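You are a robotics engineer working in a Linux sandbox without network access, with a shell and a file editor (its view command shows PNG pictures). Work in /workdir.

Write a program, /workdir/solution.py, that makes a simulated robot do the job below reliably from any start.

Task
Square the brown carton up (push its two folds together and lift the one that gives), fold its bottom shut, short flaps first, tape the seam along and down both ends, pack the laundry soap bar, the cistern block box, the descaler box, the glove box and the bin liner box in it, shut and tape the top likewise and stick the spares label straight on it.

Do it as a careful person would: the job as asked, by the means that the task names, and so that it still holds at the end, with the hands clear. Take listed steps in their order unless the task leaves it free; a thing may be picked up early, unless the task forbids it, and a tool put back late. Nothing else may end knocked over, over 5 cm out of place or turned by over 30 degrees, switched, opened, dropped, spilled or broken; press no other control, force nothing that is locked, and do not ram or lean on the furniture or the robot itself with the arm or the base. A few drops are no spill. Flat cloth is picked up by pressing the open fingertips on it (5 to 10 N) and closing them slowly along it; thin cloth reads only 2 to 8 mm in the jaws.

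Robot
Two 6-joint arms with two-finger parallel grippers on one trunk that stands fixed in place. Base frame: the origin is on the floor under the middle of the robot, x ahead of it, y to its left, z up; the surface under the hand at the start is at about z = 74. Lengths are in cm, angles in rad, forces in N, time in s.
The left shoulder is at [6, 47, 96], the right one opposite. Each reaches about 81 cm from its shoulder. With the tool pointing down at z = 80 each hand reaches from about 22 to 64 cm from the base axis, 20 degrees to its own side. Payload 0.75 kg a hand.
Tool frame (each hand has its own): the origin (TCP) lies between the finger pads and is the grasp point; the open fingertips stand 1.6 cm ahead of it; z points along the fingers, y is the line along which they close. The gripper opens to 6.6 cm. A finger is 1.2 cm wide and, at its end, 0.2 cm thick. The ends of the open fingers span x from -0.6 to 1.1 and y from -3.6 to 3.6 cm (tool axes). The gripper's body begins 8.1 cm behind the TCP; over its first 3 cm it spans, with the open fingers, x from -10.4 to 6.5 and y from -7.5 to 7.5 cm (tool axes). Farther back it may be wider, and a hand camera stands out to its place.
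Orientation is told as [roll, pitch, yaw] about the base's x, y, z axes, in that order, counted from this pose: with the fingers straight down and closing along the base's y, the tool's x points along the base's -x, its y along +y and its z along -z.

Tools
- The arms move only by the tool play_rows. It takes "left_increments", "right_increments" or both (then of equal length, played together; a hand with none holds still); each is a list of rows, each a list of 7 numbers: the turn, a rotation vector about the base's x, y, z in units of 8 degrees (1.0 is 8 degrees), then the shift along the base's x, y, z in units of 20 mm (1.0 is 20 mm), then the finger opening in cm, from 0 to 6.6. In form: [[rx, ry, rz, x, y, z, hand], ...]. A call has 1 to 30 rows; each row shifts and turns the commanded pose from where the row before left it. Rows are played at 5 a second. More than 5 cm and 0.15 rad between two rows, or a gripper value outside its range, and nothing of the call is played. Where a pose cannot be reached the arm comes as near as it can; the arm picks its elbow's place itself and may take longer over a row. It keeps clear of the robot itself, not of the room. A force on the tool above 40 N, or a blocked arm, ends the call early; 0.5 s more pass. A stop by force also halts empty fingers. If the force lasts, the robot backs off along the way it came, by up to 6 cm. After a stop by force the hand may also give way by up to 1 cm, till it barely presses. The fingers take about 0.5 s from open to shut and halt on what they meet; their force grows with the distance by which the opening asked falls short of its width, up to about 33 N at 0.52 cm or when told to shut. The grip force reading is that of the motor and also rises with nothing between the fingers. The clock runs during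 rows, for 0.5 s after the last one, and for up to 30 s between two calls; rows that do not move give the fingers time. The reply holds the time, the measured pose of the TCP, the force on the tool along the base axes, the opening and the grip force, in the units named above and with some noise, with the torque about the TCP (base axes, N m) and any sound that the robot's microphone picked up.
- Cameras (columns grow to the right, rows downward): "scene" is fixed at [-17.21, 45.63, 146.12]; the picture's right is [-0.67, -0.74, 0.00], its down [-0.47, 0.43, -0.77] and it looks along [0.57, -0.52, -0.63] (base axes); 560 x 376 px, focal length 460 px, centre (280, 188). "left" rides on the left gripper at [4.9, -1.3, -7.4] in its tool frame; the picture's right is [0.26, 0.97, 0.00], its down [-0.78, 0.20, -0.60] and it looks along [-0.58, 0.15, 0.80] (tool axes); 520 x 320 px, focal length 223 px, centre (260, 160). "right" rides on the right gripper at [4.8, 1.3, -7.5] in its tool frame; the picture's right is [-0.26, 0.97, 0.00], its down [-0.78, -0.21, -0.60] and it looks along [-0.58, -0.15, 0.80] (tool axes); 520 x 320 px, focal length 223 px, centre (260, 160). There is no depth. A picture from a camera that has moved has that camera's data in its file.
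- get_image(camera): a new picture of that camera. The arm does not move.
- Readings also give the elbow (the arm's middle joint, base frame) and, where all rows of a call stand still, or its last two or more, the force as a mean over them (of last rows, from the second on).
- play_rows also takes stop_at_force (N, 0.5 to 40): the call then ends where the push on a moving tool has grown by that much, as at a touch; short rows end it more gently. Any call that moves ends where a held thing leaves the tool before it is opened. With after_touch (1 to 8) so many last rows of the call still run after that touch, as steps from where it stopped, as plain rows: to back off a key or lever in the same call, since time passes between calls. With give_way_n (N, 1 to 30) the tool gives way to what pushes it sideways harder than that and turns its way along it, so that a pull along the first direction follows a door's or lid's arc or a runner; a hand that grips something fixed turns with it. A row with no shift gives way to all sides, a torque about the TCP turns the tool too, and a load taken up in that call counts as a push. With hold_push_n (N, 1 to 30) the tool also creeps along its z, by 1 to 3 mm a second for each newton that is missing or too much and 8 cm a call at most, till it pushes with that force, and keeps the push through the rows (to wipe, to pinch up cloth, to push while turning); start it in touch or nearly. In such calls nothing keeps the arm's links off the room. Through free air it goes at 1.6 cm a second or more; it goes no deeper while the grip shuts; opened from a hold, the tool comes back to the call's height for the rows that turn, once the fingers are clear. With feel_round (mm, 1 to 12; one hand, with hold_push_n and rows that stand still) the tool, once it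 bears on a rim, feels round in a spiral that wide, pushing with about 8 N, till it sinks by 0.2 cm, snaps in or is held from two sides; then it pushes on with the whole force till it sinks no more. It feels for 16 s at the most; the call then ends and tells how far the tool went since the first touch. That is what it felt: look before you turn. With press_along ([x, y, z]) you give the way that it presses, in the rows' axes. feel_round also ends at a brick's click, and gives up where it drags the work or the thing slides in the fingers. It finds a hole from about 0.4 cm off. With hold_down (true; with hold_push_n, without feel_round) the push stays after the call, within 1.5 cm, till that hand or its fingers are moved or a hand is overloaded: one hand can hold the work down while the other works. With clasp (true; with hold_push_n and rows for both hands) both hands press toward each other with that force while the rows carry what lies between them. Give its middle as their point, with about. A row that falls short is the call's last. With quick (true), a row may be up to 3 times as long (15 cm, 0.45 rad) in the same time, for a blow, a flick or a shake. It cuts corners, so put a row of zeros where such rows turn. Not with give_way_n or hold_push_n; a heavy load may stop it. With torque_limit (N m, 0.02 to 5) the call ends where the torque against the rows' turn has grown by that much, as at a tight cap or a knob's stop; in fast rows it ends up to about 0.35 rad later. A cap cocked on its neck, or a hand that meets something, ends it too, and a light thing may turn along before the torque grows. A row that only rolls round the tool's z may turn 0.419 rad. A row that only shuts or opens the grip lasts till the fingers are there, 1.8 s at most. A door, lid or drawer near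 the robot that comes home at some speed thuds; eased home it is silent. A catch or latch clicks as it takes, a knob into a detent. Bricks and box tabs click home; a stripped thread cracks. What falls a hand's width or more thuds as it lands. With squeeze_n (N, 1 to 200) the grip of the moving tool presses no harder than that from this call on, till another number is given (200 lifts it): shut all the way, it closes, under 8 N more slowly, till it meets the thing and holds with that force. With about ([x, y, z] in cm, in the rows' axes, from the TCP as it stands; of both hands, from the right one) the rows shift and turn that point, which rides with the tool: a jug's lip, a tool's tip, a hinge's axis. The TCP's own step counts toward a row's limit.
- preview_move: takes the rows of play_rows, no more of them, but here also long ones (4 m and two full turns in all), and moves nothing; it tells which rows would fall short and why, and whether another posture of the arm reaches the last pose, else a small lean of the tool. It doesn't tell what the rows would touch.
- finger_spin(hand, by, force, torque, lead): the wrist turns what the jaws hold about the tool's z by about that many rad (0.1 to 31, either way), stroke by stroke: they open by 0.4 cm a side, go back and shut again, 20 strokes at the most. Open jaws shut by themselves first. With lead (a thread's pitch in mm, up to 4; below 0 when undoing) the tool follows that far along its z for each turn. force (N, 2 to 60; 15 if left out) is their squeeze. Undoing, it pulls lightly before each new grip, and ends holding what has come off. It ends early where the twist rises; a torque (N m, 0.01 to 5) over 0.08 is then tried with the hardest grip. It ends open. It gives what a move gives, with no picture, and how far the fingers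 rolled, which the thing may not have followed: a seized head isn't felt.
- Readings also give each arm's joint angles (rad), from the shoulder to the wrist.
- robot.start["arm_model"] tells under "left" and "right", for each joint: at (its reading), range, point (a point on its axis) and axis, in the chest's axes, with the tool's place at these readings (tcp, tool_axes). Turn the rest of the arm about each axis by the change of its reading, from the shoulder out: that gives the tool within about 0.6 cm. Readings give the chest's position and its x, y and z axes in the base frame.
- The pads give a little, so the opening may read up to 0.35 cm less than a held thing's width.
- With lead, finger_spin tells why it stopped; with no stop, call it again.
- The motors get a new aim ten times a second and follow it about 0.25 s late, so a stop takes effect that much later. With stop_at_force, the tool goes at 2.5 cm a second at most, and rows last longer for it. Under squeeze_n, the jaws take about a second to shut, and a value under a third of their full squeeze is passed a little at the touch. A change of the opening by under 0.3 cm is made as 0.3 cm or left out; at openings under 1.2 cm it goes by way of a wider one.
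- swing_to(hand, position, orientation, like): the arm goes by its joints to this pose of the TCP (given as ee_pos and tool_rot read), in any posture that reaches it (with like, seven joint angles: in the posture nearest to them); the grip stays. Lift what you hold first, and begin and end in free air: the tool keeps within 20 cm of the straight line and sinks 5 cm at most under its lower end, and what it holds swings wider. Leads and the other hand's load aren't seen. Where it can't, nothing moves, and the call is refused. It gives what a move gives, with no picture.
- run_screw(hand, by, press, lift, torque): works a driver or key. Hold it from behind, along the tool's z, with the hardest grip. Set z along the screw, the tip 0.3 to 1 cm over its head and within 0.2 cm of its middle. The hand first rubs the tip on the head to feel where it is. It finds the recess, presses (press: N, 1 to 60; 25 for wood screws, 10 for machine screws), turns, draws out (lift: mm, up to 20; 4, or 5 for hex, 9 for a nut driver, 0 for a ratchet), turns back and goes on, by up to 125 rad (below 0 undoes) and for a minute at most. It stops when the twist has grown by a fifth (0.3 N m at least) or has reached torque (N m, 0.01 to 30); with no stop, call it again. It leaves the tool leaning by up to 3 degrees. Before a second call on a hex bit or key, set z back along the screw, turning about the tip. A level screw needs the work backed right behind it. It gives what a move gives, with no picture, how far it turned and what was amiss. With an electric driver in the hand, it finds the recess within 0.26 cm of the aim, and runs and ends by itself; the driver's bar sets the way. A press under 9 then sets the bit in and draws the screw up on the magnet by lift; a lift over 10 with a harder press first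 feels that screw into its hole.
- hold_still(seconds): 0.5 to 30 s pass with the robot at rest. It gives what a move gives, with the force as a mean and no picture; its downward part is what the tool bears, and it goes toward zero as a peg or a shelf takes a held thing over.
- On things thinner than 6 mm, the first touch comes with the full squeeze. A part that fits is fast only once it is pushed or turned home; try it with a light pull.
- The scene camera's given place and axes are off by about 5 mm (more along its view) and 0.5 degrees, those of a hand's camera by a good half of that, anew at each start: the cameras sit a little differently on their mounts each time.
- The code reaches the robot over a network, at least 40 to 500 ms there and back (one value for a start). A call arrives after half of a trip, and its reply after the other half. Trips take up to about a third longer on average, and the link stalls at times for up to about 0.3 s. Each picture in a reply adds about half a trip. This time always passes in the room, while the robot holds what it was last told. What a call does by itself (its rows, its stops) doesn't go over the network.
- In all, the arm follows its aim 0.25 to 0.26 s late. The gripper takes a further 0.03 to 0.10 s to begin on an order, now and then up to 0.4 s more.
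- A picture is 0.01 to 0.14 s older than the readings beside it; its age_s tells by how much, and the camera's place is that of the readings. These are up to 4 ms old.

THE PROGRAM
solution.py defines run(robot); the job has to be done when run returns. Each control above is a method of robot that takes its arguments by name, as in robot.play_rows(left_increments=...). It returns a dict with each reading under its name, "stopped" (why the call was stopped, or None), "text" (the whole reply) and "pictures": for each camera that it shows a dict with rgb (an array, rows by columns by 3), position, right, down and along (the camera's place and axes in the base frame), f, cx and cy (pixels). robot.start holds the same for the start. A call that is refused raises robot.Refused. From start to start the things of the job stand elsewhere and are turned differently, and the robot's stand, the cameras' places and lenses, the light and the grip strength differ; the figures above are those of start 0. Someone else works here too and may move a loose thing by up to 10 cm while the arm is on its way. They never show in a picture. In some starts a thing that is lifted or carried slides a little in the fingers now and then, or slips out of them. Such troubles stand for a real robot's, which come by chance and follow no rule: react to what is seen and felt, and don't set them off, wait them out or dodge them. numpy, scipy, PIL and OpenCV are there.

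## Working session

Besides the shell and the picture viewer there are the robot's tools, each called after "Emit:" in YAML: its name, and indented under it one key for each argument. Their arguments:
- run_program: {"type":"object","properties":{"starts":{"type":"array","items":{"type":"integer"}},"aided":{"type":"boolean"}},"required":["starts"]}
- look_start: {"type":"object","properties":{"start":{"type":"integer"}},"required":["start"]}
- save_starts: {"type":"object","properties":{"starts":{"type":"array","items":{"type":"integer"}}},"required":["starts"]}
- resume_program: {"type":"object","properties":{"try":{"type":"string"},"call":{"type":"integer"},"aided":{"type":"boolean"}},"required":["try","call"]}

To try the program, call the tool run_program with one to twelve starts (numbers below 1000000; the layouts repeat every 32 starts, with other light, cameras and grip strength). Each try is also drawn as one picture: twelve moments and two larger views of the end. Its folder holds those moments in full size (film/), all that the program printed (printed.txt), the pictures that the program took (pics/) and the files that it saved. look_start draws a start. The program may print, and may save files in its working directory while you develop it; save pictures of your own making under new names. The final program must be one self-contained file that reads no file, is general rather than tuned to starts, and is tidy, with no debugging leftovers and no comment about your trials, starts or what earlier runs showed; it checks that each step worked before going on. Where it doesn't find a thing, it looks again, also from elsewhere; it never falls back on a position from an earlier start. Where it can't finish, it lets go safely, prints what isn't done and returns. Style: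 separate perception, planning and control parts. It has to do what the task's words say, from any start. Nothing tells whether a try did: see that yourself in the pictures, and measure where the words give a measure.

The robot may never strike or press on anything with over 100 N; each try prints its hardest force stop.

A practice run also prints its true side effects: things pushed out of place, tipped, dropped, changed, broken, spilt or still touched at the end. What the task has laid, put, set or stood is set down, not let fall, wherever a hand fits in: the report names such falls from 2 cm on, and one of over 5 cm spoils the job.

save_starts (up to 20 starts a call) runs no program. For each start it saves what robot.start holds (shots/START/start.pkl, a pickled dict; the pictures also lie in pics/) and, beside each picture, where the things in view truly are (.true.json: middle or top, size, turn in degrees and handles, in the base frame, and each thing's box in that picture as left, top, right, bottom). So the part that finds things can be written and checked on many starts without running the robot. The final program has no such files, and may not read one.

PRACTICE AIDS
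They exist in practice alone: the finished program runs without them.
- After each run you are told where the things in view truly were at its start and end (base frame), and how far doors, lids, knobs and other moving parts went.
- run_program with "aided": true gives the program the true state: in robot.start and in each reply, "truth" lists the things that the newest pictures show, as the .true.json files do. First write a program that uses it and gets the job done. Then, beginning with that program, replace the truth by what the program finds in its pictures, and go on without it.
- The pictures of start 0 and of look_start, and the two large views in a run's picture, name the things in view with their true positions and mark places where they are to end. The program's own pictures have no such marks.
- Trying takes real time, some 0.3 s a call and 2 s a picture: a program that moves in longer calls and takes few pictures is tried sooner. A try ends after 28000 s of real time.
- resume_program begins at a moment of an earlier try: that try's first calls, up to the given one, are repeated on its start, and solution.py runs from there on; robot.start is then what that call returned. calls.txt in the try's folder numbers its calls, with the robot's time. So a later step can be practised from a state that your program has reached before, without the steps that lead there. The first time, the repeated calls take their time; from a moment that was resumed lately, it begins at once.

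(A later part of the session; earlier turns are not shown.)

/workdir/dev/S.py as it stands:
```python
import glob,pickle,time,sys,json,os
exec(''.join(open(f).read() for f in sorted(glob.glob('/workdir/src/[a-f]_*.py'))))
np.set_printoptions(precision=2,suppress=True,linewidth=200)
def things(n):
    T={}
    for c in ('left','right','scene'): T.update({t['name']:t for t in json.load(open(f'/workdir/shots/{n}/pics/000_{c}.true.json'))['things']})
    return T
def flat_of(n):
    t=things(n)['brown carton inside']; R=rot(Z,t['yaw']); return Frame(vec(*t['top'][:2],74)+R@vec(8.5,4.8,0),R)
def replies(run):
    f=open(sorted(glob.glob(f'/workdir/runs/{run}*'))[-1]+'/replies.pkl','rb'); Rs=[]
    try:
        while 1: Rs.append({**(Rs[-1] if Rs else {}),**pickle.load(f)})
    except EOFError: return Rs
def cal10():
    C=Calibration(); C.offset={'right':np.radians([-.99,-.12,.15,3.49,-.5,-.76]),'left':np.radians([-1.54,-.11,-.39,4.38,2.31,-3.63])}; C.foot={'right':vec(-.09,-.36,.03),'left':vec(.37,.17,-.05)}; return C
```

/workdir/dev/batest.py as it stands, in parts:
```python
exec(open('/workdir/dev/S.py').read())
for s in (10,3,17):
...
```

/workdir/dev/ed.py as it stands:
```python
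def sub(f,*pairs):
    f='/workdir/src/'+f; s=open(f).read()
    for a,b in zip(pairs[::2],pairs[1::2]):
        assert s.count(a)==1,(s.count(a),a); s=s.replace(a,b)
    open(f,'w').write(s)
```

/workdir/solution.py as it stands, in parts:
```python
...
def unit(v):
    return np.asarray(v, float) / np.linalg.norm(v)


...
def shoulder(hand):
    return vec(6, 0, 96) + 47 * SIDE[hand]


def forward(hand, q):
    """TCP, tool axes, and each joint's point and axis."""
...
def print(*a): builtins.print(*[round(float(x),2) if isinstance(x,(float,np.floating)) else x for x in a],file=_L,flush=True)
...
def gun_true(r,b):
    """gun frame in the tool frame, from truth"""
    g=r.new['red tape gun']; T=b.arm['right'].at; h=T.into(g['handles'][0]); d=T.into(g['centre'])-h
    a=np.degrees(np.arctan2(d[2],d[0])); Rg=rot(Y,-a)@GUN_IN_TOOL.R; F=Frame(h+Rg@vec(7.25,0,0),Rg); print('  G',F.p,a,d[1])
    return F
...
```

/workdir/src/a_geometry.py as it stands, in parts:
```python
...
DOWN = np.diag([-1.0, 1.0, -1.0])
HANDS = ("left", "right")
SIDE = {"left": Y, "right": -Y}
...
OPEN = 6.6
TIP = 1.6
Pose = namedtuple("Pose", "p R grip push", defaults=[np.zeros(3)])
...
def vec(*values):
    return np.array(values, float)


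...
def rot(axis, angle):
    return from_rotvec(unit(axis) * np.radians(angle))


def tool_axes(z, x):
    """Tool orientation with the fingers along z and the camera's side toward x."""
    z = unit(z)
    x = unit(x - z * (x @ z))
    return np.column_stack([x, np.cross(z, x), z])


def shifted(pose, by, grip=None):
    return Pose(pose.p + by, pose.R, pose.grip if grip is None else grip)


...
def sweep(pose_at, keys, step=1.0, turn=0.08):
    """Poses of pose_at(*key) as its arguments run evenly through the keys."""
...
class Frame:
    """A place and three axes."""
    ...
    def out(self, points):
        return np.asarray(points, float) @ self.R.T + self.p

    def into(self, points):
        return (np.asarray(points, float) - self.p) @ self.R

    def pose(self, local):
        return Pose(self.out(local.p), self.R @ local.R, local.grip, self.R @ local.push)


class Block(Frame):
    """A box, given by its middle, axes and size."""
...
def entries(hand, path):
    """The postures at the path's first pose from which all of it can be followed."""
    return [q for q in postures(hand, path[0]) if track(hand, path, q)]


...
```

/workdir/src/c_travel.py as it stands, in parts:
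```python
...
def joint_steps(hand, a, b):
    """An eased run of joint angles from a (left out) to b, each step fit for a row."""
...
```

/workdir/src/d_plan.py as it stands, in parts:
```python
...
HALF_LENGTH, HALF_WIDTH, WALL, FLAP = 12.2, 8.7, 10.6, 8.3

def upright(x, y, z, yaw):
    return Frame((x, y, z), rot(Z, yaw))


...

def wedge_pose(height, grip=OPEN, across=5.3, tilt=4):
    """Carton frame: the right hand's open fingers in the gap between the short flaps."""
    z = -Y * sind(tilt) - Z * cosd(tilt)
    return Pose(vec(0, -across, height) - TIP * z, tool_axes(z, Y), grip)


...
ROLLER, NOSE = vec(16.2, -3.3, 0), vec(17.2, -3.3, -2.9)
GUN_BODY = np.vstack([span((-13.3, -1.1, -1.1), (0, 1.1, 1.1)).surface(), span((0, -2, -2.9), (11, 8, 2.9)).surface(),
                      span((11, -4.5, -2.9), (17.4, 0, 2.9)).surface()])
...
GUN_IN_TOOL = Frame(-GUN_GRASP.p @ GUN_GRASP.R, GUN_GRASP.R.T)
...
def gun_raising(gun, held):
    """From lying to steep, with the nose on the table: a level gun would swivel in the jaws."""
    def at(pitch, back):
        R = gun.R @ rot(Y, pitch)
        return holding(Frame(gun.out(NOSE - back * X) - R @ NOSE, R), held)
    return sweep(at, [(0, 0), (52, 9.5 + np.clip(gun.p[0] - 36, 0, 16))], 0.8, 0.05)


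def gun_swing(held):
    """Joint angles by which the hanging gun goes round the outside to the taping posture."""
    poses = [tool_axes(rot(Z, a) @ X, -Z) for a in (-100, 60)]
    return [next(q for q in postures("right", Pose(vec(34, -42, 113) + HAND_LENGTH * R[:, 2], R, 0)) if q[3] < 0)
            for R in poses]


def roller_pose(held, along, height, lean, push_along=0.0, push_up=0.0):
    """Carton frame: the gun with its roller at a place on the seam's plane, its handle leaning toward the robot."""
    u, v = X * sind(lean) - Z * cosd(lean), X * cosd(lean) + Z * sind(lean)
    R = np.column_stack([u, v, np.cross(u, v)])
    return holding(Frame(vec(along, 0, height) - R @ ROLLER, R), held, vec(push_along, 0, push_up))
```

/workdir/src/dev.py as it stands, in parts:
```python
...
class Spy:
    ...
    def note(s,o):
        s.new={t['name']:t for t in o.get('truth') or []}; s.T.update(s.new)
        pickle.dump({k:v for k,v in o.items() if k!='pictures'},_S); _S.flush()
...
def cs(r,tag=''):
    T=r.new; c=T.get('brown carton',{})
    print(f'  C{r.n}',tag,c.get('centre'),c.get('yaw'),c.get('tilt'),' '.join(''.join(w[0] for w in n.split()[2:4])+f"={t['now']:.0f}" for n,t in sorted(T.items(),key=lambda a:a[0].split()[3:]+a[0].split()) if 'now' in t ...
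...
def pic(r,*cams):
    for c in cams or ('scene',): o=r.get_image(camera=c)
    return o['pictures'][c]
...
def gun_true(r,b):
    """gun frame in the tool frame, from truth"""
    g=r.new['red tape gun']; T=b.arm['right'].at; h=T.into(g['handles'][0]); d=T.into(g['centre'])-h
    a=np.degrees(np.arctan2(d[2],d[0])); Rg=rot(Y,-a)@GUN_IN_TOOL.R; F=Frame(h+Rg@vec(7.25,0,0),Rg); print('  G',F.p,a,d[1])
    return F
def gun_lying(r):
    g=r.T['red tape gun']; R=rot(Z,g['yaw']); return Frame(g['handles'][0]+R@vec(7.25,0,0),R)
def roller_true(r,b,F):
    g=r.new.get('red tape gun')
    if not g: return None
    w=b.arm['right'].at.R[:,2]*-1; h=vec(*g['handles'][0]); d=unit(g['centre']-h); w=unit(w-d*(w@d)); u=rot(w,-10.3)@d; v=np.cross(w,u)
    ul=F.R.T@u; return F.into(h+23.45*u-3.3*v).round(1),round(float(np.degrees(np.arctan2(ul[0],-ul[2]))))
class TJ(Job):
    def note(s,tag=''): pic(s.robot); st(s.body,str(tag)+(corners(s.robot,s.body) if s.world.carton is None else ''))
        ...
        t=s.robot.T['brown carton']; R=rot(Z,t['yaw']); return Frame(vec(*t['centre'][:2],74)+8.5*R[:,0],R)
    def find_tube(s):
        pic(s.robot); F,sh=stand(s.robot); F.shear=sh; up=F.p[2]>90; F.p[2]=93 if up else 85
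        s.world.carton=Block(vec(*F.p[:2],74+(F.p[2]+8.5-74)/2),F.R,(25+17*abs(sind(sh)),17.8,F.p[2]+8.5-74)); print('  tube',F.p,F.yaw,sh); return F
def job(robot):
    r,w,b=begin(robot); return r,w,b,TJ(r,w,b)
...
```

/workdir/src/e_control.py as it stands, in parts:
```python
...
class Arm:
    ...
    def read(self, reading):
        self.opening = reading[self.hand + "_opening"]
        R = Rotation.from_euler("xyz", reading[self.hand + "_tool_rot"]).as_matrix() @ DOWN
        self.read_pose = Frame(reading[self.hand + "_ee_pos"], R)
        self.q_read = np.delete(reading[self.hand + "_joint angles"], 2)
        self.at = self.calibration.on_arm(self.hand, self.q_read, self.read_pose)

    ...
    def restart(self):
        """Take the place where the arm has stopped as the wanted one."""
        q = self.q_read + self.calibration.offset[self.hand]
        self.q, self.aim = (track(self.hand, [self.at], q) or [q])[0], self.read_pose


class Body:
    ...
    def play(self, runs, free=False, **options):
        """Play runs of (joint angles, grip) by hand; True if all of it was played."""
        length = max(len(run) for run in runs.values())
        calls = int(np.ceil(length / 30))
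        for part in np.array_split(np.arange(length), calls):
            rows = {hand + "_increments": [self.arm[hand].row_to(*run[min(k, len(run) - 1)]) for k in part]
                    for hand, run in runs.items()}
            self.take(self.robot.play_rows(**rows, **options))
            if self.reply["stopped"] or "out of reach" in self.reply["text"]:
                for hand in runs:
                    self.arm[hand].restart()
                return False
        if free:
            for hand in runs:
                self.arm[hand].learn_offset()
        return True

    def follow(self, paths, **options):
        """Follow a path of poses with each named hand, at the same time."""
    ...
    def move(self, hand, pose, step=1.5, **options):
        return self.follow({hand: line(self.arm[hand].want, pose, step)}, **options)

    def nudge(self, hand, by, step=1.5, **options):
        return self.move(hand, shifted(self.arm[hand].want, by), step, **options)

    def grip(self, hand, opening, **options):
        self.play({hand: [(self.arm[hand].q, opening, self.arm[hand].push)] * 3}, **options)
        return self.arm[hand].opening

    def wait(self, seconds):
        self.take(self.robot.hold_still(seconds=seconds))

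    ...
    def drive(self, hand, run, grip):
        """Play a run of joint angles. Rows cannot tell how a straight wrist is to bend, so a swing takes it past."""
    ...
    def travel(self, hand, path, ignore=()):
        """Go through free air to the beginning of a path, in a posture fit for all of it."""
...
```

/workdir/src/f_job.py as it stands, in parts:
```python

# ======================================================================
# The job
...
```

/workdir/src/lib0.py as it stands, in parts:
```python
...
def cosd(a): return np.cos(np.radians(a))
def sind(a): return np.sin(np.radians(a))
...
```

View /workdir/v/a.png

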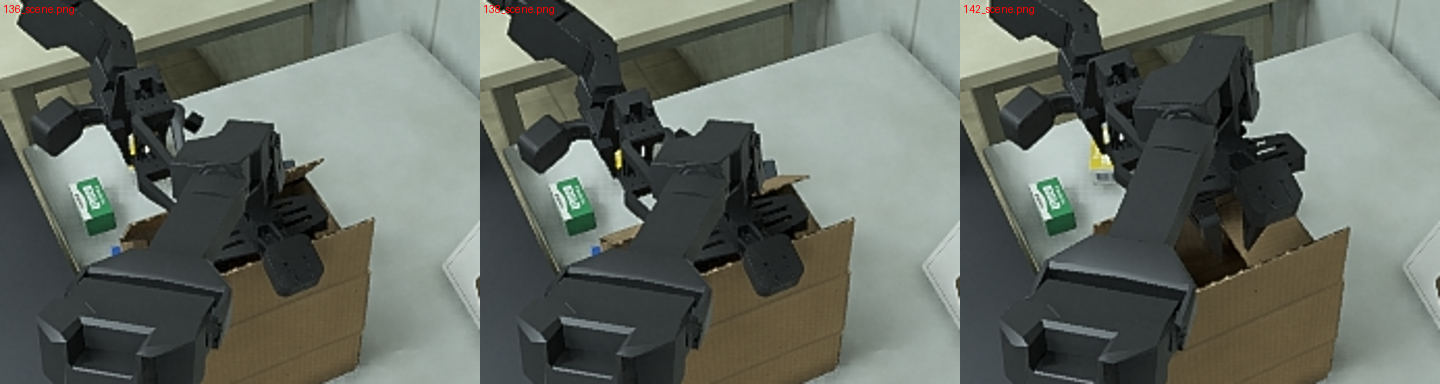

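```bash
cd /workdir && PYTHONPATH=dev python3 - <<'E'
from ed import sub
s=open('src/d_plan.py').read(); a=s.index('def wedge_pose'); b=s.index('# ======',a)
s=s[:a]+'''def wedge_pose(height, grip=OPEN, along=0.0, across=5.3, tilt=4):
    """Carton frame: the right hand's open fingers in the gap between the short flaps."""
    z = -Y * sind(tilt) - Z * cosd(tilt)
    return Pose(vec(along, -across, height) - TIP * z, tool_axes(z, Y), grip)


def long_flap_pose(hand, along, radius, angle, slope, sole, grip, down=0.0, push=0.0):
    """Carton frame: a hand from its side, on that side's long flap by the point `sole` cm behind its lower fingertip."""
    side = SIDE[hand]
    z = -side * cosd(slope) - Z * sind(slope)
    up = Z * cosd(slope) - side * sind(slope)
    touch = X * along + side * (HALF_WIDTH - radius * sind(angle)) + Z * (0.2 + radius * cosd(angle) + 0.2 * sind(angle))
    return Pose(touch + (sole - TIP) * z + (grip / 2 + 0.2 + 0.47 * sole) * up, tool_axes(z, X), grip,
                -down * Z - push * side)


def long_flap_keys(hand):
    """By stages. The flap is drawn over by its edge under some pressure, which keeps the light carton from sliding."""
    held, both = (5.5, 90, 35, 0, OPEN, 6), (8.3, 90, 26, 2.5, OPEN, 7)
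    over = [(6, 80, 30, 0, OPEN), (8.3, 82, 26, 0, OPEN), (8.3, 82, 26, 2.5, OPEN)]
    stages = {
        "draw": [(12, 0, 10, 2.5, 2), (8.3, 0, 10, 2.5, 2), (8.3, 0, 10, 2.5, 2, 10), (8.3, 10, 10, 2.5, 2, 10, 2),
                 (8.3, 25, 12, 2.5, 2, 6, 1), (8.3, 42, 15, 2.5, 2, 4), (8.3, 58, 20, 2.5, 2, 3)],
        "shut": [(8.3, 58, 20, 2.5, 2, 3), (8.3, 66, 26, 0, 4, 1), (5.5, 75, 35, 0, OPEN), held[:5], held],
        "both": [held, *over, both[:5], both],
        "aside": [both, *over[::-1], (2.5, 75, 35, 0, OPEN), (2.5, 90, 35, 0, OPEN), (2.5, 90, 35, 0, OPEN, 8)]}
    along = -7.5 if hand == "left" else 6.0
    return {stage: [(along, *key, 0, 0)[:8] for key in keys] for stage, keys in stages.items()}


'''+s[b:]
open('src/d_plan.py','w').write(s)
sub('e_control.py','''                for hand in runs:
                    self.arm[hand].restart()
                return False''','''                for hand in HANDS if self.reply["stopped"] else runs:
                    self.arm[hand].restart()
                return False''')
open('src/f_job.py','a').write('''
    def shut_long_flaps(self):
        """Fold the left flap while the right hand keeps the short ones down, then the right; the left hand holds both."""
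        tube = self.find_tube()

        def path(hand, *stages):
            keys = [key for stage in stages for key in long_flap_keys(hand)[stage]]
            return [tube.pose(pose) for pose in sweep(partial(long_flap_pose, hand), keys)]

        def wedge(*keys):
            return [tube.pose(pose) for pose in sweep(wedge_pose, keys)]
        self.body.travel("right", wedge((11,), (-2.5,)))
        self.body.follow({"right": wedge((11,), (4,))}, free=True)
        self.body.travel("left", path("left", "draw", "shut", "both", "aside"))
        self.body.follow({"right": wedge((4,), (-2.5,))})
        self.note('wedge')
        self.body.follow({"left": path("left", "draw")})
        self.note('draw')
        self.body.follow({"right": wedge((-2.5, OPEN, 0), (0, 3, 0), (4, 3, 3), (12, 3, 3))})
        self.note('out')
        self.body.follow({"left": path("left", "shut")})
        self.note('shut')
        tube = self.find_tube()
        self.body.travel("right", path("right", "draw", "shut"))
        self.body.follow({"right": path("right", "draw", "shut")})
        self.note('shut')
        self.body.follow({"left": path("left", "both")})
        self.note('both')
        self.body.nudge("right", 6 * Z - 4 * Y)
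        self.note('off')
''')
E
grep -o "stopped in row 10.*" runs/055_start10/log.txt | head -1
dev/b <<'E'
def run(robot):
    r,w,b,J=job(robot); J.shut_long_flaps()
E
dev/dry 054 -1 300
```

```text
stopped in row 10 (right hand): the force on the tool passed its limit at 40 N (the readings are from after the stop) (hand on the other arm); the commanded pose is now the measured one']
-1.0 -2.3
  C24 shut l[-0.1  0.4 -1.8] r[ 0.1  0.1 -1.7] [35.2, 1.5, 87.9] 179.0 90 lb=80 rb=80 bw=92 lw=88
  C26 both l[ 0.   0.4 -2. ] r[ 0.1  0.1 -1.7] [35.2, 1.5, 87.9] 179.0 90 lb=80 rb=80 bw=92 lw=88
  C28 off l[ 0.   0.4 -2. ] r[0.4 0.2 0.6] [35.2, 1.5, 87.9] 179.0 90 lb=80 rb=80 bw=92 lw=88
```

Emit:
resume_program:
  try: "054_start10"
  call: 90
  aided: true

```text
start 10: the program ran to its end; ended at 226 s after 28 calls; force stops 1, the hardest at 40 N; side effects: sp carton right bottom is still touched; sp carton front bottom is still touched; picture: runs/056_start10/film.png
truly, at the start (base frame, cm): brown carton middle [38.3, -12.6, 74.2], turned -81.0 degrees; laundry soap bar middle [36.8, 33.6, 75.7], turned 66.0 degrees; brown carton inside top [33.6, -13.3, 82.8], turned -81.0 degrees; cistern block box middle [28.8, 13.2, 75.5], turned -10.0 degrees; descaler box middle [25.2, 26.7, 75.8], turned -92.0 degrees; glove box middle [28.2, -46.0, 75.9], turned 1.0 degrees; bin liner box middle [47.2, -48.7, 76.0], turned 1.0 degrees; spares label middle [44.1, 13.5, 81.5], turned -108.0 degrees; brown carton back bottom flap middle [31.3, -30.8, 75.2], turned to 0.0 degrees (shut 90.0, open 0.0); brown carton back wall middle [40.9, -29.3, 75.2], turned to 178.0 degrees (shut 90.0, open 0.0); brown carton front bottom flap middle [28.7, -14.0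, 74.2], turned to 0.0 degrees (shut 90.0, open 0.0); brown carton left bottom flap middle [28.6, -10.5, 74.9], turned to 0.0 degrees (shut 90.0, open 0.0); brown carton left wall middle [37.7, -9.1, 74.9], turned to 2.0 degrees (shut 90.0, open 0.0); brown carton back top flap middle [50.4, -27.9, 75.2], turned to 0.0 degrees (shut 90.0, open 0.0); brown carton front top flap middle [47.8, -11.1, 74.2], turned to 0.0 degrees (shut 90.0, open 0.0); brown carton left top flap middle [46.9, -7.7, 74.9], turned to 0.0 degrees (shut 90.0, open 0.0)
truly, at the end (base frame, cm): laundry soap bar middle [36.8, 33.6, 75.7], turned 66.0 degrees; cistern block box middle [28.8, 13.2, 75.5], turned -10.0 degrees; descaler box middle [25.2, 26.7, 75.8], turned -92.0 degrees; glove box middle [28.2, -46.0, 75.9], turned 1.0 degrees; bin liner box middle [47.2, -48.7, 76.0], turned 1.0 degrees; spares label middle [44.0, 13.8, 81.5], turned -110.0 degrees; brown carton right bottom flap middle [27.7, -3.0, 93.5], turned to 98.5 degrees (shut 90.0, open 0.0); brown carton right wall middle [24.1, -5.7, 89.5], turned to 91.7 degrees (shut 90.0, open 0.0); brown carton back bottom flap middle [37.3, -6.5, 101.3], turned to 6.1 degrees (shut 90.0, open 0.0); brown carton front bottom flap middle [33.9, 3.3, 93.0], turned to 90.3 degrees (shut 90.0, open 0.0); brown carton back wall middle [38.3, -10.1, 92.4], turned to 88.3 degrees (shut 90.0, open 0.0); brown carton back top flap middle [39.2, -13.1, 83.3], turned to 0.6 degrees (shut 90.0, open 0.0); label feeder middle [46.4, 12.9, 77.7], turned -110.0 degrees; carton leaflet middle [72.2, -28.6, 87.3], turned -99.0 degrees
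truly, parts that move: brown carton back bottom flap turns from 90 (shut) to 0 (open) degrees: 0 at the start, -1.4 to 18.3 on the way, 6.1 at the end; brown carton back wall turns from 90 (shut) to 0 (open) degrees: 178 at the start, 87.9 to 178 on the way, 88.3 at the end; brown carton front bottom flap turns from 90 (shut) to 0 (open) degrees: 0 at the start, 0 to 90.6 on the way, 90.3 at the end; brown carton left bottom flap turns from 90 (shut) to 0 (open) degrees: 0 at the start, 0 to 102 on the way, 90 at the end; brown carton left wall turns from 90 (shut) to 0 (open) degrees: 2 at the start, 2 to 92.1 on the way, 91.8 at the end; brown carton back top flap turns from 90 (shut) to 0 (open) degrees: 0 at the start, 0 to 0.9 on the way, 0.6 at the end; brown carton front top flap turns from 90 (shut) to 0 (open) degrees: 0 at the start, 0 to 9.9 on the way, 9.9 at the end; brown carton left top flap turns from 90 (shut) to 0 (open) degrees: 0 at the start, 0 to 0 on the way, 0 at the end
```

```bash
cd /workdir && dev/l 170
```

```text
/workdir/runs/056_start10 118 225.8 s get_image
  tube [34.7  -7.19 93.  ] -1.0 -2.3
  C10 wedge l[-0.1 -0.1  0.2] r[-0.1  0.1  0.1] [35.2, 1.5, 87.9] 179.0 90 lb=102 rb=102 bw=92 lw=88
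  C12 draw l[0.  0.  0.3] r[-0.1  0.   0. ] [35.2, 1.5, 87.9] 179.0 90 fb=55 lb=102 rb=102 bw=92 lw=88
  C14 out l[0.  0.  0.3] r[ 0.  -0.1  0.1] [35.2, 1.5, 87.9] 179.0 90 fb=55 lb=100 rb=101 bw=92 lw=88
  C16 shut l[-0.  -0.1  0.1] r[ 0.1 -0.1  0.1] [35.3, 5.9, 87.1] 179.0 79 fb=90 lb=90 rb=98 bw=92 lw=88
  tube [34.81 -2.79 93.  ] -1.0 -2.2
  ! 23 ['stopped in row 7 (right hand): the force on the tool passed its limit at 40 N (the readings are from after the stop); the commanded pose is now the measured one'
  C24 shut l[ 0. -0. -0.] r[0. 0. 0.] [34.7, 6.1, 86.8] -169.0 69 bb=13 fb=91 lb=93 rb=103 bw=88 lw=92
  C26 both l[ 0.3 -0.2  1.1] r[ 0.1 -0.2 -0.2] [33.3, 5.4, 86.7] -163.0 69 bb=7 fb=90 lb=90 rb=99 bw=88 lw=92
  C28 off l[ 0.2 -0.2  0.9] r[-0.   0.1  0.6] [33.2, 5.5, 86.6] -164.0 70 bb=6 fb=90 lb=90 rb=98 ft=10 bw=88
```

```bash
cd /workdir && PYTHONPATH=dev python3 - <<'E'
from ed import sub
s=open('src/d_plan.py').read(); a=s.index('def long_flap_keys'); b=s.index('    along = -7.5',a)
s=s[:a]+'''def long_flap_keys(hand):
    """By stages. The flap is drawn over by its edge under some pressure, which keeps the light carton from sliding.

    A finger that slid on the flap would drag the carton, so it changes its hold only above the sprung-back flap.
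    """
    def by_edge(angle, down=0):
        return 8.3, angle, 26, 2.5, OPEN, down

    def by_tip(angle, down=0, radius=5.5):
        return radius, angle, 40, 0, OPEN, down
    clear = (9.5, 32, 40, 0, OPEN)
    stages = {
        "draw": [(12, 0, 10, 2.5, 2), (8.3, 0, 10, 2.5, 2), (8.3, 0, 10, 2.5, 2, 10), (8.3, 10, 10, 2.5, 2, 10, 2),
                 (8.3, 25, 12, 2.5, 2, 6, 1), (8.3, 42, 15, 2.5, 2, 4), (8.3, 58, 20, 2.5, 2, 3)],
        "crease": [(8.3, 58, 20, 2.5, 2, 3), (8.3, 70, 26, 2.5, 2, 2), by_edge(82, 2), by_edge(90, 6)],
        "hold": [by_edge(90, 6), by_edge(38), clear, by_tip(35), by_tip(90), by_tip(90, 6)],
        "both": [by_tip(90, 6), by_tip(35), clear, by_edge(38), by_edge(90), by_edge(90, 7)],
        "aside": [by_edge(90, 7), by_edge(65), by_tip(20, 0, 3), by_tip(90, 0, 3), by_tip(90, 8, 3)]}
'''+s[b:]
open('src/d_plan.py','w').write(s)
sub('f_job.py','path("left", "draw", "shut", "both", "aside")','path("left", *long_flap_keys("left"))',
'''        self.body.follow({"left": path("left", "shut")})
''','''        self.body.follow({"left": path("left", "crease")})
        self.note('crease')
        self.body.wait(4)
        self.body.follow({"left": path("left", "hold")})
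''','''path("right", "draw", "shut"))
        self.body.follow({"right": path("right", "draw", "shut")})
''','''path("right", "draw", "crease", "hold"))
        self.body.follow({"right": path("right", "draw", "crease")})
        self.note('crease')
        self.body.wait(4)
        self.body.follow({"right": path("right", "hold")})
''')
E
dev/b k; dev/dry 054 -1 100
```

```text
lw=88
  C34 off l[ 0.   0.4 -2. ] r[0.5 0.2 0.6] [35.2, 1.5, 87.9] 179.0 90 lb=80 rb=80 bw=92 lw=88
```

Emit:
resume_program:
  try: "054_start10"
  call: 90
  aided: true

```text
start 10: the program ran to its end; ended at 251 s after 34 calls; force stops 0; side effects: sp carton back bottom is still touched; sp carton front bottom is still touched; picture: runs/057_start10/film.png
truly, at the start (base frame, cm): brown carton middle [38.3, -12.6, 74.2], turned -81.0 degrees; laundry soap bar middle [36.8, 33.6, 75.7], turned 66.0 degrees; brown carton inside top [33.6, -13.3, 82.8], turned -81.0 degrees; cistern block box middle [28.8, 13.2, 75.5], turned -10.0 degrees; descaler box middle [25.2, 26.7, 75.8], turned -92.0 degrees; glove box middle [28.2, -46.0, 75.9], turned 1.0 degrees; bin liner box middle [47.2, -48.7, 76.0], turned 1.0 degrees; spares label middle [44.1, 13.5, 81.5], turned -108.0 degrees; brown carton back bottom flap middle [31.3, -30.8, 75.2], turned to 0.0 degrees (shut 90.0, open 0.0); brown carton back wall middle [40.9, -29.3, 75.2], turned to 178.0 degrees (shut 90.0, open 0.0); brown carton front bottom flap middle [28.7, -14.0, 74.2], turned to 0.0 degrees (shut 90.0, open 0.0); brown carton left bottom flap middle [28.6, -10.5, 74.9], turned to 0.0 degrees (shut 90.0, open 0.0); brown carton left wall middle [37.7, -9.1, 74.9], turned to 2.0 degrees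 (shut 90.0, open 0.0); brown carton back top flap middle [50.4, -27.9, 75.2], turned to 0.0 degrees (shut 90.0, open 0.0); brown carton front top flap middle [47.8, -11.1, 74.2], turned to 0.0 degrees (shut 90.0, open 0.0); brown carton left top flap middle [46.9, -7.7, 74.9], turned to 0.0 degrees (shut 90.0, open 0.0)
truly, at the end (base frame, cm): laundry soap bar middle [36.8, 33.6, 75.7], turned 66.0 degrees; brown carton inside top [35.0, -6.6, 92.6], turned 179.0 degrees; cistern block box middle [28.8, 13.2, 75.5], turned -10.0 degrees; descaler box middle [25.2, 26.7, 75.8], turned -92.0 degrees; glove box middle [28.2, -46.0, 75.9], turned 1.0 degrees; bin liner box middle [47.2, -48.7, 76.0], turned 1.0 degrees; spares label middle [44.0, 13.8, 81.5], turned -110.0 degrees; brown carton right bottom flap middle [26.9, -6.6, 92.8], turned to 90.0 degrees (shut 90.0, open 0.0); brown carton back bottom flap middle [34.4, -10.9, 93.2], turned to 90.3 degrees (shut 90.0, open 0.0); brown carton right wall middle [22.5, -6.4, 87.9], turned to 87.9 degrees (shut 90.0, open 0.0); brown carton front bottom flap middle [35.1, -2.2, 93.3], turned to 89.4 degrees (shut 90.0, open 0.0); brown carton back wall middle [34.3, -15.3, 87.9], turned to 92.1 degrees (shut 90.0, open 0.0); brown carton back top flap middle [34.3, -15.3, 78.3], turned to 0.0 degrees (shut 90.0, open 0.0); label feeder middle [46.4, 12.9, 77.7], turned -110.0 degrees; carton leaflet middle [72.2, -28.6, 87.3], turned -99.0 degrees
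truly, parts that move: brown carton back bottom flap turns from 90 (shut) to 0 (open) degrees: 0 at the start, -1.4 to 90.3 on the way, 90.3 at the end; brown carton back wall turns from 90 (shut) to 0 (open) degrees: 178 at the start, 92.1 to 178 on the way, 92.1 at the end; brown carton front bottom flap turns from 90 (shut) to 0 (open) degrees: 0 at the start, 0 to 90.3 on the way, 89.4 at the end; brown carton left bottom flap turns from 90 (shut) to 0 (open) degrees: 0 at the start, 0 to 102 on the way, 90 at the end; brown carton left wall turns from 90 (shut) to 0 (open) degrees: 2 at the start, 2 to 87.9 on the way, 87.9 at the end; brown carton back top flap turns from 90 (shut) to 0 (open) degrees: 0 at the start, 0 to 2.9 on the way, 0 at the end; brown carton front top flap turns from 90 (shut) to 0 (open) degrees: 0 at the start, 0 to 2.5 on the way, 2.2 at the end; brown carton left top flap turns from 90 (shut) to 0 (open) degrees: 0 at the start, 0 to 0 on the way, 0 at the end
```

```bash
cd /workdir && dev/l 170; dev/z 4 400 35 -5 93 26 -7:
```

```text
/workdir/runs/057_start10 124 251.0 s get_image
  tube [34.7  -7.19 93.  ] -1.0 -2.3
  C10 wedge l[-0.  -0.1  0.3] r[-0.1  0.1  0.2] [35.2, 1.5, 87.9] 179.0 90 lb=101 rb=101 bw=92 lw=88
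  C12 draw l[0.1 0.  0.1] r[-0.1  0.1  0.1] [35.2, 1.5, 87.9] 179.0 90 fb=56 lb=102 rb=101 bw=92 lw=88
  C14 out l[ 0.1 -0.   0.1] r[ 0.1 -0.1  0.3] [35.2, 1.5, 87.9] 179.0 90 fb=56 lb=96 rb=96 bw=92 lw=88
  C16 crease l[ 0.1  0.1 -0.4] r[ 0.1 -0.2  0.3] [35.3, 1.9, 87.9] 179.0 90 fb=90 lb=90 rb=90 bt=3 bw=92 lw=88
  C19 shut l[ 0.1  0.1 -0.2] r[ 0.1 -0.2  0.3] [35.2, 2.1, 87.9] 179.0 90 fb=90 lb=90 rb=90 bw=92 lw=88
  tube [34.7  -6.59 93.  ] -1.0 -2.3
  C27 crease l[ 0.1  0.1 -0.2] r[ 0.1 -0.  -0.1] [35.2, 2.0, 87.9] 179.0 90 bb=89 fb=90 lb=90 rb=90 bw=92 lw=88
  C30 shut l[ 0.   0.1 -0.2] r[ 0.   0.  -0.1] [35.2, 2.0, 87.9] 179.0 90 bb=90 fb=90 lb=90 rb=90 bw=92 lw=88
  C32 both l[ 0.  -0.  -0.2] r[-0.   0.  -0.1] [35.2, 2.1, 87.9] 179.0 90 bb=90 fb=89 lb=90 rb=90 bw=92 lw=88
  C34 off l[ 0.   0.  -0.2] r[ 0.1 -0.   0. ] [35.2, 2.1, 87.9] 179.0 90 bb=90 fb=89 lb=90 rb=90 bw=92 lw=88
```

```bash
cd /workdir && awk '/^def run\(robot\)/{c++} c==1' runs/042_start10/solution.py | head -30 | cut -c1-260; cut -c1-200 runs/042_start10/log.txt | tail -12; python3 - <<'E'
exec(open('/workdir/dev/S.py').read())
last=None
for i,r in enumerate(replies('054')):
    for t in r.get('truth') or []:
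        if t['name']=='spares label' and (t['centre'],t['yaw'])!=last: last=(t['centre'],t['yaw']); print(i,last)
print(things(0).get('red tape gun'))
E
```

```text
def run(robot):
    r,w,b=begin(robot); R,L='right','left'; a=b.arm[R]
    F,sh=stand(r); w.carton=Block(F.p-9.3*Z,F.R,(25,17.8,19.6)); print(F.p,F.yaw,sh,F.into(b.arm[L].at.p))
    b.travel(R,[Pose(vec(36,-55,94),DOWN,6.6)]); pic(r,R); g=gun_lying(r)
    for d in range(0,30,2):
        G=Frame(g.p,g.R@rot(Z,d)); up=gun_raising(G,GUN_IN_TOOL); p=shifted(up[0],0,5); path=[shifted(p,8*Z)]+up
        if any(q[5]>0 for q in entries(R,path)): break
    print(d); b.travel(R,path); pic(r,R); b.move(R,p); print(b.grip(R,0),a.give); pic(r,R); gun_true(r,b); b.follow({R:up}); gun_true(r,b); b.nudge(R,8*Z); pic(r,R); H=gun_true(r,b); a.load=H.out(GUN_BODY)
    Q=[a.q]+gun_swing(H); print(np.array(Q)); run=[q for u,v in zip(Q,Q[1:]) for q in joint_steps(R,u,v)]
    print(np.array([forward(R,q)[1][2,2] for q in run])[::3],min(b.room(R,0,['red tape gun']).clearance(q) for q in run))
    b.drive(R,run,0); pic(r,R); H=gun_true(r,b)
    P=lambda *k: F.pose(roller_pose(H,*k))
    path=sweep(P,[(17,5,10),(16,-5,5),(13.6,1.7,10),(0,1.7,20),(-13.6,1.7,35),(-13.6,-5,48)])
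    b.travel(R,path,ignore=['red tape gun']); b.move(R,P(15.5,-5,5),free=True); pic(r,'scene',L,R); gun_true(r,b); st(b)

_run=run
0
2.17 [-0.29  0.07 -0.19]
  G [ 2.99 -0.19 -0.1 ] -0.34 -1.65
  G [ 3.06 -0.05 -0.09] -1.15 -1.74
  G [ 3.05 -0.01 -0.14] -1.42 -1.78
[[-0.33  0.41  1.47 -0.33  2.11  2.74]
 [ 0.18 -0.14  2.18 -1.41  1.88  2.06]
 [ 0.18 -0.14  2.18 -1.21 -0.96  0.99]]
[-0.61 -0.59 -0.54 -0.43 -0.29 -0.14 -0.04  0.   -0.02 -0.07 -0.15 -0.25 -0.36 -0.45 -0.5  -0.5  -0.44 -0.35 -0.24 -0.13 -0.05 -0.01] 2.94
  G [ 2.98  0.02 -0.17] -1.06 -1.77
  G [ 3.    0.01 -0.12] -1.46 -1.79
  C24  l[0. 0. 0.] r[-0.   0.  -0.1] [31.0, -14.8, 87.9] -13.0 90 bb=90 fb=90 lb=90 rb=90 lw=88
0 ([44.1, 13.5, 81.5], -108.0)
25 ([44.0, 13.5, 81.5], -108.0)
27 ([44.0, 13.8, 81.5], -110.0)
None
```

```bash
cd /workdir && PYTHONPATH=dev python3 - <<'E'
from ed import sub
sub('d_plan.py','def gun_swing(held):','def gun_swing():')
open('src/d_plan.py','a').write('''

def taping_keys():
    """By stages: up the far end wall, along the seam toward the robot, and down the near end wall."""
    stages = {
        "reach": [(17, 5, 10), (15.5, -3, 10), (15, -4, 10)],
        "begin": [(13.6, -4, 10), (13.6, -4, 10, -2.5, 0), (13.6, 0, 10, -2.5, 2), (13.6, 2, 10, 0, 3), (12, 2.6, 5, -1, 2),
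                  (11, 1.6, 0, -2, -4), (7, 1.6, -8, -2, -5), (1, 1.6, -8, -2, -5)],
        "end": [(-6, 1.6, -5, -2, -5), (-12, 1.6, 5, -2, -4), (-13.6, 1, 25, -2, -2), (-13.8, -1, 48, 0, -2),
                (-13.6, -3, 48, 3, -3), (-13.6, -7.5, 48, 3, -3)],
        "cut": [(-13.6, -7.5, 30, 3, -2)],
        "leave": [(-17, -7, 40), (-17, 5, 40)]}
    return chained({stage: [(*key, 0, 0)[:5] for key in keys] for stage, keys in stages.items()})
''')
sub('d_plan.py','''def upright(x, y, z, yaw):''','''def chained(stages):
    """Stages of keys, each beginning with the last key of the one before."""
    before = [[]] + [keys[-1:] for keys in stages.values()]
    return {stage: last + keys for last, (stage, keys) in zip(before, stages.items())}


def upright(x, y, z, yaw):''')
open('src/f_job.py','a').write('''
    def take_gun(self):
        gun, arm = self.find_gun(), self.arm["right"]
        for turn in range(0, 31, 2):
            up = gun_raising(Frame(gun.p, gun.R @ rot(Z, turn)), GUN_IN_TOOL)
            path = [shifted(up[0], 8 * Z, 5)] + up
            if any(q[5] > 0 for q in entries("right", path)):
                break
        self.body.travel("right", path)
        self.body.move("right", shifted(up[0], 0, 5))
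        self.body.grip("right", 0)
        self.body.follow({"right": up})
        self.body.nudge("right", 8 * Z)
        arm.load = GUN_IN_TOOL.out(GUN_BODY)
        stops = [arm.q] + gun_swing()
        self.body.drive("right", [q for a, b in zip(stops, stops[1:]) for q in joint_steps("right", a, b)], 0)
''')
sub('dev.py','''    def find_tube(s):''','''    def find_gun(s):
        s.body.travel('right',[Pose(vec(36,-55,94),DOWN,6.6)]); pic(s.robot,'right'); return gun_lying(s.robot)
    def find_tube(s):''')
E
dev/b <<'E'
def run(robot):
    r,w,b,J=job(robot); R,L='right','left'; a=b.arm[R]; F=J.find_tube(); w.carton=Block(F.p-9.3*Z,F.R,(25,17.8,19.6))
    J.take_gun(); pic(r,R); H=gun_true(r,b); a.contact=H.out(ROLLER); K=taping_keys()
    P=lambda *k: F.pose(roller_pose(H,*k))
    b.travel(R,sweep(P,sum(K.values(),[])),ignore=['red tape gun'])
    def go(s,**o):
      for k in zip(K[s],K[s][1:]):
        b.follow({R:sweep(P,k,.6,.05)},**o); pic(r); print(k[-1],F.into(a.at.out(a.contact)).round(1),roller_true(r,b,F),a.opening,r.T['brown carton back wall']['centre'])
    go('reach',free=True); go('begin'); cs(r); pic(r,L,R)
E
dev/dry 057 -1 100
```

```text
eyError('red tape gun') [('run', 1060), ('take_gun', 971), ('find_gun', 1045), ('gun_lying', 1034)]
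```

Emit:
resume_program:
  try: "057_start10"
  call: 124
  aided: true

```text
start 10: the program ran to its end; ended at 322 s after 40 calls; force stops 0; side effects: sp carton back bottom is still touched; sp gun is still touched; picture: runs/058_start10/film.png
truly, at the start (base frame, cm): brown carton middle [38.3, -12.6, 74.2], turned -81.0 degrees; laundry soap bar middle [36.8, 33.6, 75.7], turned 66.0 degrees; brown carton inside top [33.6, -13.3, 82.8], turned -81.0 degrees; cistern block box middle [28.8, 13.2, 75.5], turned -10.0 degrees; descaler box middle [25.2, 26.7, 75.8], turned -92.0 degrees; glove box middle [28.2, -46.0, 75.9], turned 1.0 degrees; bin liner box middle [47.2, -48.7, 76.0], turned 1.0 degrees; spares label middle [44.1, 13.5, 81.5], turned -108.0 degrees; brown carton back bottom flap middle [31.3, -30.8, 75.2], turned to 0.0 degrees (shut 90.0, open 0.0); brown carton back wall middle [40.9, -29.3, 75.2], turned to 178.0 degrees (shut 90.0, open 0.0); brown carton front bottom flap middle [28.7, -14.0, 74.2], turned to 0.0 degrees (shut 90.0, open 0.0); brown carton left bottom flap middle [28.6, -10.5, 74.9], turned to 0.0 degrees (shut 90.0, open 0.0); brown carton left wall middle [37.7, -9.1, 74.9], turned to 2.0 degrees (shut 90.0, open 0.0); brown carton back top flap middle [50.4, -27.9, 75.2], turned to 0.0 degrees (shut 90.0, open 0.0); brown carton front top flap middle [47.8, -11.1, 74.2], turned to 0.0 degrees (shut 90.0, open 0.0); brown carton left top flap middle [46.9, -7.7, 74.9], turned to 0.0 degrees (shut 90.0, open 0.0)
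truly, at the end (base frame, cm): laundry soap bar middle [36.8, 33.6, 75.7], turned 66.0 degrees; brown carton inside top [35.0, -6.6, 92.6], turned 179.0 degrees; cistern block box middle [28.8, 13.2, 75.5], turned -10.0 degrees; descaler box middle [25.2, 26.7, 75.8], turned -92.0 degrees; glove box middle [28.2, -46.0, 75.9], turned 1.0 degrees; bin liner box middle [47.2, -48.7, 76.0], turned 1.0 degrees; spares label middle [44.0, 13.8, 81.5], turned -110.0 degrees; brown carton right bottom flap middle [26.9, -6.6, 92.8], turned to 90.0 degrees (shut 90.0, open 0.0); red tape gun middle [42.1, -6.0, 107.6], turned -176.0 degrees; brown carton back bottom flap middle [34.3, -10.9, 93.2], turned to 90.3 degrees (shut 90.0, open 0.0); brown carton right wall middle [22.5, -6.4, 87.9], turned to 87.9 degrees (shut 90.0, open 0.0); brown carton front bottom flap middle [35.1, -2.2, 93.2], turned to 90.3 degrees (shut 90.0, open 0.0); brown carton back wall middle [34.3, -15.2, 87.9], turned to 92.1 degrees (shut 90.0, open 0.0); brown carton back top flap middle [34.3, -15.2, 78.3], turned to -0.0 degrees (shut 90.0, open 0.0); label feeder middle [46.4, 12.9, 77.7], turned -110.0 degrees
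truly, parts that move: brown carton back bottom flap turns from 90 (shut) to 0 (open) degrees: 0 at the start, -1.4 to 90.3 on the way, 90.3 at the end; brown carton back wall turns from 90 (shut) to 0 (open) degrees: 178 at the start, 92.1 to 178 on the way, 92.1 at the end; brown carton front bottom flap turns from 90 (shut) to 0 (open) degrees: 0 at the start, 0 to 90.3 on the way, 90.3 at the end; brown carton left bottom flap turns from 90 (shut) to 0 (open) degrees: 0 at the start, 0 to 102 on the way, 90 at the end; brown carton left wall turns from 90 (shut) to 0 (open) degrees: 2 at the start, 2 to 87.9 on the way, 87.9 at the end; brown carton back top flap turns from 90 (shut) to 0 (open) degrees: 0 at the start, 0 to 2.9 on the way, -0 at the end; brown carton front top flap turns from 90 (shut) to 0 (open) degrees: 0 at the start, 0 to 2.4 on the way, 2.4 at the end; brown carton left top flap turns from 90 (shut) to 0 (open) degrees: 0 at the start, 0 to 0 on the way, 0 at the end
```

```bash
cd /workdir && dev/l 170; dev/v 3 1 -3:
```

```text
/workdir/runs/058_start10 164 322.2 s get_image
  tube [34.73 -6.59 93.  ] -1.0 -2.1
  G [ 3.01  0.03 -0.17] 0.28 -1.75
(15.5, -3, 10, 0, 0) [15.3 -0.2 -2.9] (array([15.5, -0.4, -2.9]), 10) 2.17 [34.3, -15.2, 87.9]
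(15, -4, 10, 0, 0) [15.  -0.1 -4. ] (array([15.2, -0.3, -4. ]), 11) 2.17 [34.3, -15.2, 87.9]
(13.6, -4, 10, 0, 0) [13.6 -0.1 -5. ] (array([13.7, -0.2, -4.9]), 9) 2.17 [34.3, -15.2, 87.9]
(13.6, -4, 10, -2.5, 0) [13.4  0.1 -4.9] (array([13.8, -0.1, -4.9]), 11) 2.17 [34.3, -15.2, 87.9]
(13.6, 0, 10, -2.5, 2) [13.4  0.5 -0.5] (array([13.6,  0.3, -0.4]), 10) 2.17 [34.3, -15.2, 87.9]
(13.6, 2, 10, 0, 3) [13.4  0.4  1.7] (array([13.7,  0.2,  1.8]), 10) 2.17 [34.3, -15.2, 87.9]
(12, 2.6, 5, -1, 2) [11.5  0.4  2.5] (array([12.1,  0.2,  2.5]), 5) 2.17 [34.3, -15.2, 87.9]
(11, 1.6, 0, -2, -4) [10.   0.5  1.7] (array([10.3,  0.3,  1.7]), -1) 2.17 [34.3, -15.2, 87.9]
  ! 35 ['heard: rip']
(7, 1.6, -8, -2, -5) [6.1 0.7 1.6] (array([6.2, 0.4, 1.6]), -10) 2.17 [34.3, -15.2, 87.9]
  ! 37 ['heard: rip, rip']
(1, 1.6, -8, -2, -5) [-0.2  0.7  1.6] (array([-0.1,  0.5,  1.6]), -10) 2.17 [34.3, -15.2, 87.9]
  C38  None None None bb=90 fb=90 rb=90 bw=92
/workdir/runs/058_start10 3
```

View /workdir/v/a.png

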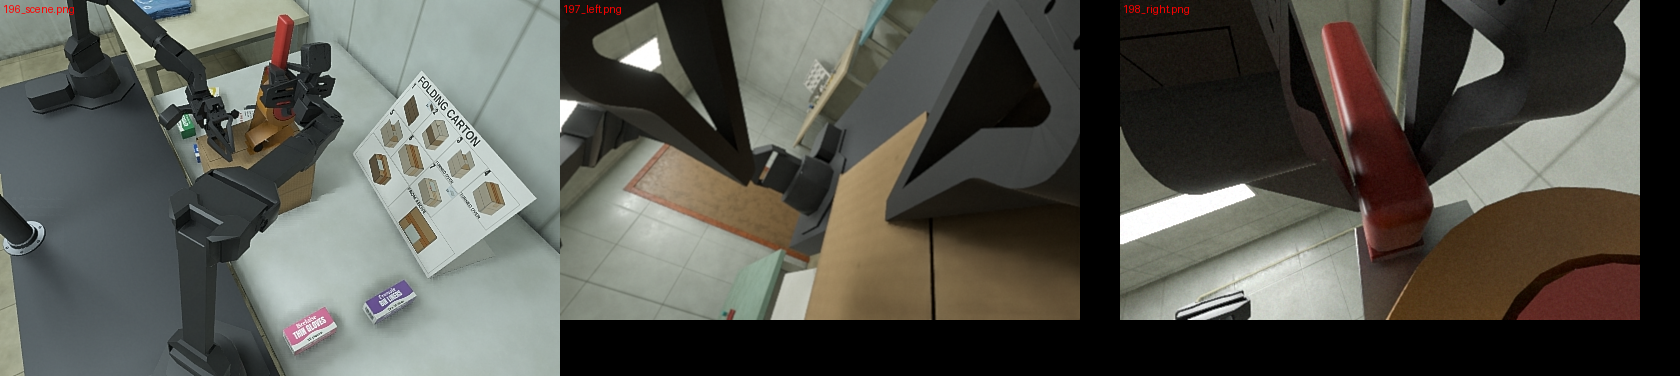

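```bash
cd /workdir && grep -n -A8 "^def gaze" runs/040_start10/solution.py | cut -c1-200; cat >> src/d_plan.py <<'E'


# ======================================================================
# Planning: places to look from
# ======================================================================

def camera_mount(hand):
    """A hand camera's frame in its tool's frame."""
    s = SIDE[hand][1]
    return Frame((4.83, -1.33 * s, -7.45), tool_axes(vec(-0.58, 0.15 * s, 0.8), vec(0.26 * s, 0.97, 0)))


def gaze(hand, eye, target, spin=0.0):
    """The tool's pose from which its camera, at `eye`, looks at the target."""
    along, mount = unit(vec(*target) - eye), camera_mount(hand)
    ahead = unit((eye - shoulder(hand)) * (1, 1, 0))
    R = rot(along, spin) @ tool_axes(along, np.cross(along, ahead + Z)) @ mount.R.T
    return Pose(eye - R @ mount.p, R, OPEN)
E
cat >> src/dev.py <<'E'
def look(b,hand,eye,target):
    for s in (0,30,-30,60,-60,90,-90,130,-130,180):
        try: b.travel(hand,[gaze(hand,vec(*eye),target,s)]); return pic(b.robot,hand)
        except Failure: pass
    print('no look',eye)
E
dev/b <<'E'
def run(robot):
    r,w,b,J=job(robot); R,L='right','left'; a=b.arm[R]; F=upright(34.73,-6.59,93,-1); w.carton=Block(F.p-9.3*Z,F.R,(25,17.8,19.6))
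    pic(r,R); H=gun_true(r,b); a.contact=H.out(ROLLER); K=taping_keys(); a.load=H.out(GUN_BODY)
    P=lambda *k: F.pose(roller_pose(H,*k))
    def go(s,**o):
      for k in zip(K[s],K[s][1:]):
        b.follow({R:sweep(P,k,.6,.05)},**o); pic(r); print(k[-1],F.into(a.at.out(a.contact)).round(1),roller_true(r,b,F),a.opening,r.T['brown carton back wall']['centre'])
    b.move(R,P(*K['end'][0]))
    b.follow({L:[F.pose(p) for p in sweep(partial(long_flap_pose,L),long_flap_keys(L)['aside'])]}); J.note()
    go('end'); pic(r,L); go('cut'); go('leave'); cs(r)
    b.nudge(L,5*Z); b.travel(R,[Pose(*forward(R,gun_swing()[1])[:2],0)],ignore=['red tape gun']); r.T.pop('red tape gun')
    look(b,L,(35,2,115),F.p); look(b,L,(14,2,102),F.out((-12,0,-3))); look(b,L,(56,10,100),F.out((12,0,-3)))
E
```

```text
561:def gaze(mount,hand,eye,target,spin):
562-    a=unit(target-eye); out=unit((eye-shoulder(hand))*(1,1,0))+Z
563-    V=tool_axes(a,rot(a,spin)@-out); c=mount.R@unit((0,-.3,1)); R=V@tool_axes(c,X).T
564-    return Pose(eye-R@mount.p,R,OPEN)
565-def run(robot):
566-    r,w,b=begin(robot); D=[]
567-    w.obstacles=lambda ig:[span((15,-80,60),(90,80,84)),span((56,-50,60),(90,12,102))]
568-    M={}
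569-    for h in HANDS:
```

Emit:
resume_program:
  try: "058_start10"
  call: 164
  aided: true

```text
start 10: the program ran to its end; ended at 389 s after 37 calls; force stops 0; side effects: sp gun is still touched; picture: runs/059_start10/film.png
truly, at the start (base frame, cm): brown carton middle [38.3, -12.6, 74.2], turned -81.0 degrees; laundry soap bar middle [36.8, 33.6, 75.7], turned 66.0 degrees; brown carton inside top [33.6, -13.3, 82.8], turned -81.0 degrees; cistern block box middle [28.8, 13.2, 75.5], turned -10.0 degrees; descaler box middle [25.2, 26.7, 75.8], turned -92.0 degrees; glove box middle [28.2, -46.0, 75.9], turned 1.0 degrees; bin liner box middle [47.2, -48.7, 76.0], turned 1.0 degrees; spares label middle [44.1, 13.5, 81.5], turned -108.0 degrees; brown carton back bottom flap middle [31.3, -30.8, 75.2], turned to 0.0 degrees (shut 90.0, open 0.0); brown carton back wall middle [40.9, -29.3, 75.2], turned to 178.0 degrees (shut 90.0, open 0.0); brown carton front bottom flap middle [28.7, -14.0, 74.2], turned to 0.0 degrees (shut 90.0, open 0.0); brown carton left bottom flap middle [28.6, -10.5, 74.9], turned to 0.0 degrees (shut 90.0, open 0.0); brown carton left wall middle [37.7, -9.1, 74.9], turned to 2.0 degrees (shut 90.0, open 0.0); brown carton back top flap middle [50.4, -27.9, 75.2], turned to 0.0 degrees (shut 90.0, open 0.0); brown carton front top flap middle [47.8, -11.1, 74.2], turned to 0.0 degrees (shut 90.0, open 0.0); brown carton left top flap middle [46.9, -7.7, 74.9], turned to 0.0 degrees (shut 90.0, open 0.0)
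truly, at the end (base frame, cm): brown carton middle [40.5, 3.8, 87.9], turned 176.0 degrees; laundry soap bar middle [36.8, 33.6, 75.7], turned 66.0 degrees; brown carton inside top [39.9, -4.8, 92.6], turned 176.0 degrees; cistern block box middle [28.8, 13.2, 75.5], turned -10.0 degrees; descaler box middle [25.2, 26.7, 75.8], turned -92.0 degrees; glove box middle [28.2, -46.0, 75.9], turned 1.0 degrees; bin liner box middle [47.2, -48.7, 76.0], turned 1.0 degrees; spares label middle [44.0, 13.8, 81.5], turned -110.0 degrees; red tape gun middle [44.9, -26.2, 107.5], turned -108.0 degrees; brown carton left bottom flap middle [47.5, -5.2, 92.8], turned to 89.9 degrees (shut 90.0, open 0.0); brown carton left wall middle [51.8, -5.6, 87.9], turned to 87.9 degrees (shut 90.0, open 0.0); brown carton front bottom flap middle [40.2, -0.5, 93.2], turned to 90.1 degrees (shut 90.0, open 0.0); brown carton back bottom flap middle [39.0, -9.1, 93.2], turned to 90.2 degrees (shut 90.0, open 0.0); brown carton left top flap middle [51.8, -5.6, 78.7], turned to 0.1 degrees (shut 90.0, open 0.0); brown carton front top flap middle [40.5, 3.7, 78.3], turned to 1.4 degrees (shut 90.0, open 0.0); label feeder middle [46.4, 12.9, 77.7], turned -110.0 degrees
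truly, parts that move: brown carton back bottom flap turns from 90 (shut) to 0 (open) degrees: 0 at the start, 0 to 90.3 on the way, 90.2 at the end; brown carton back wall turns from 90 (shut) to 0 (open) degrees: 178 at the start, 92.1 to 178 on the way, 92.1 at the end; brown carton front bottom flap turns from 90 (shut) to 0 (open) degrees: 0 at the start, 0 to 90.3 on the way, 90.1 at the end; brown carton left bottom flap turns from 90 (shut) to 0 (open) degrees: 0 at the start, 0 to 90 on the way, 89.9 at the end; brown carton left wall turns from 90 (shut) to 0 (open) degrees: 2 at the start, 2 to 87.9 on the way, 87.9 at the end; brown carton back top flap turns from 90 (shut) to 0 (open) degrees: 0 at the start, 0 to 7 on the way, 5.4 at the end; brown carton front top flap turns from 90 (shut) to 0 (open) degrees: 0 at the start, -4.6 to 1.4 on the way, 1.4 at the end; brown carton left top flap turns from 90 (shut) to 0 (open) degrees: 0 at the start, 0 to 0.1 on the way, 0.1 at the end
```

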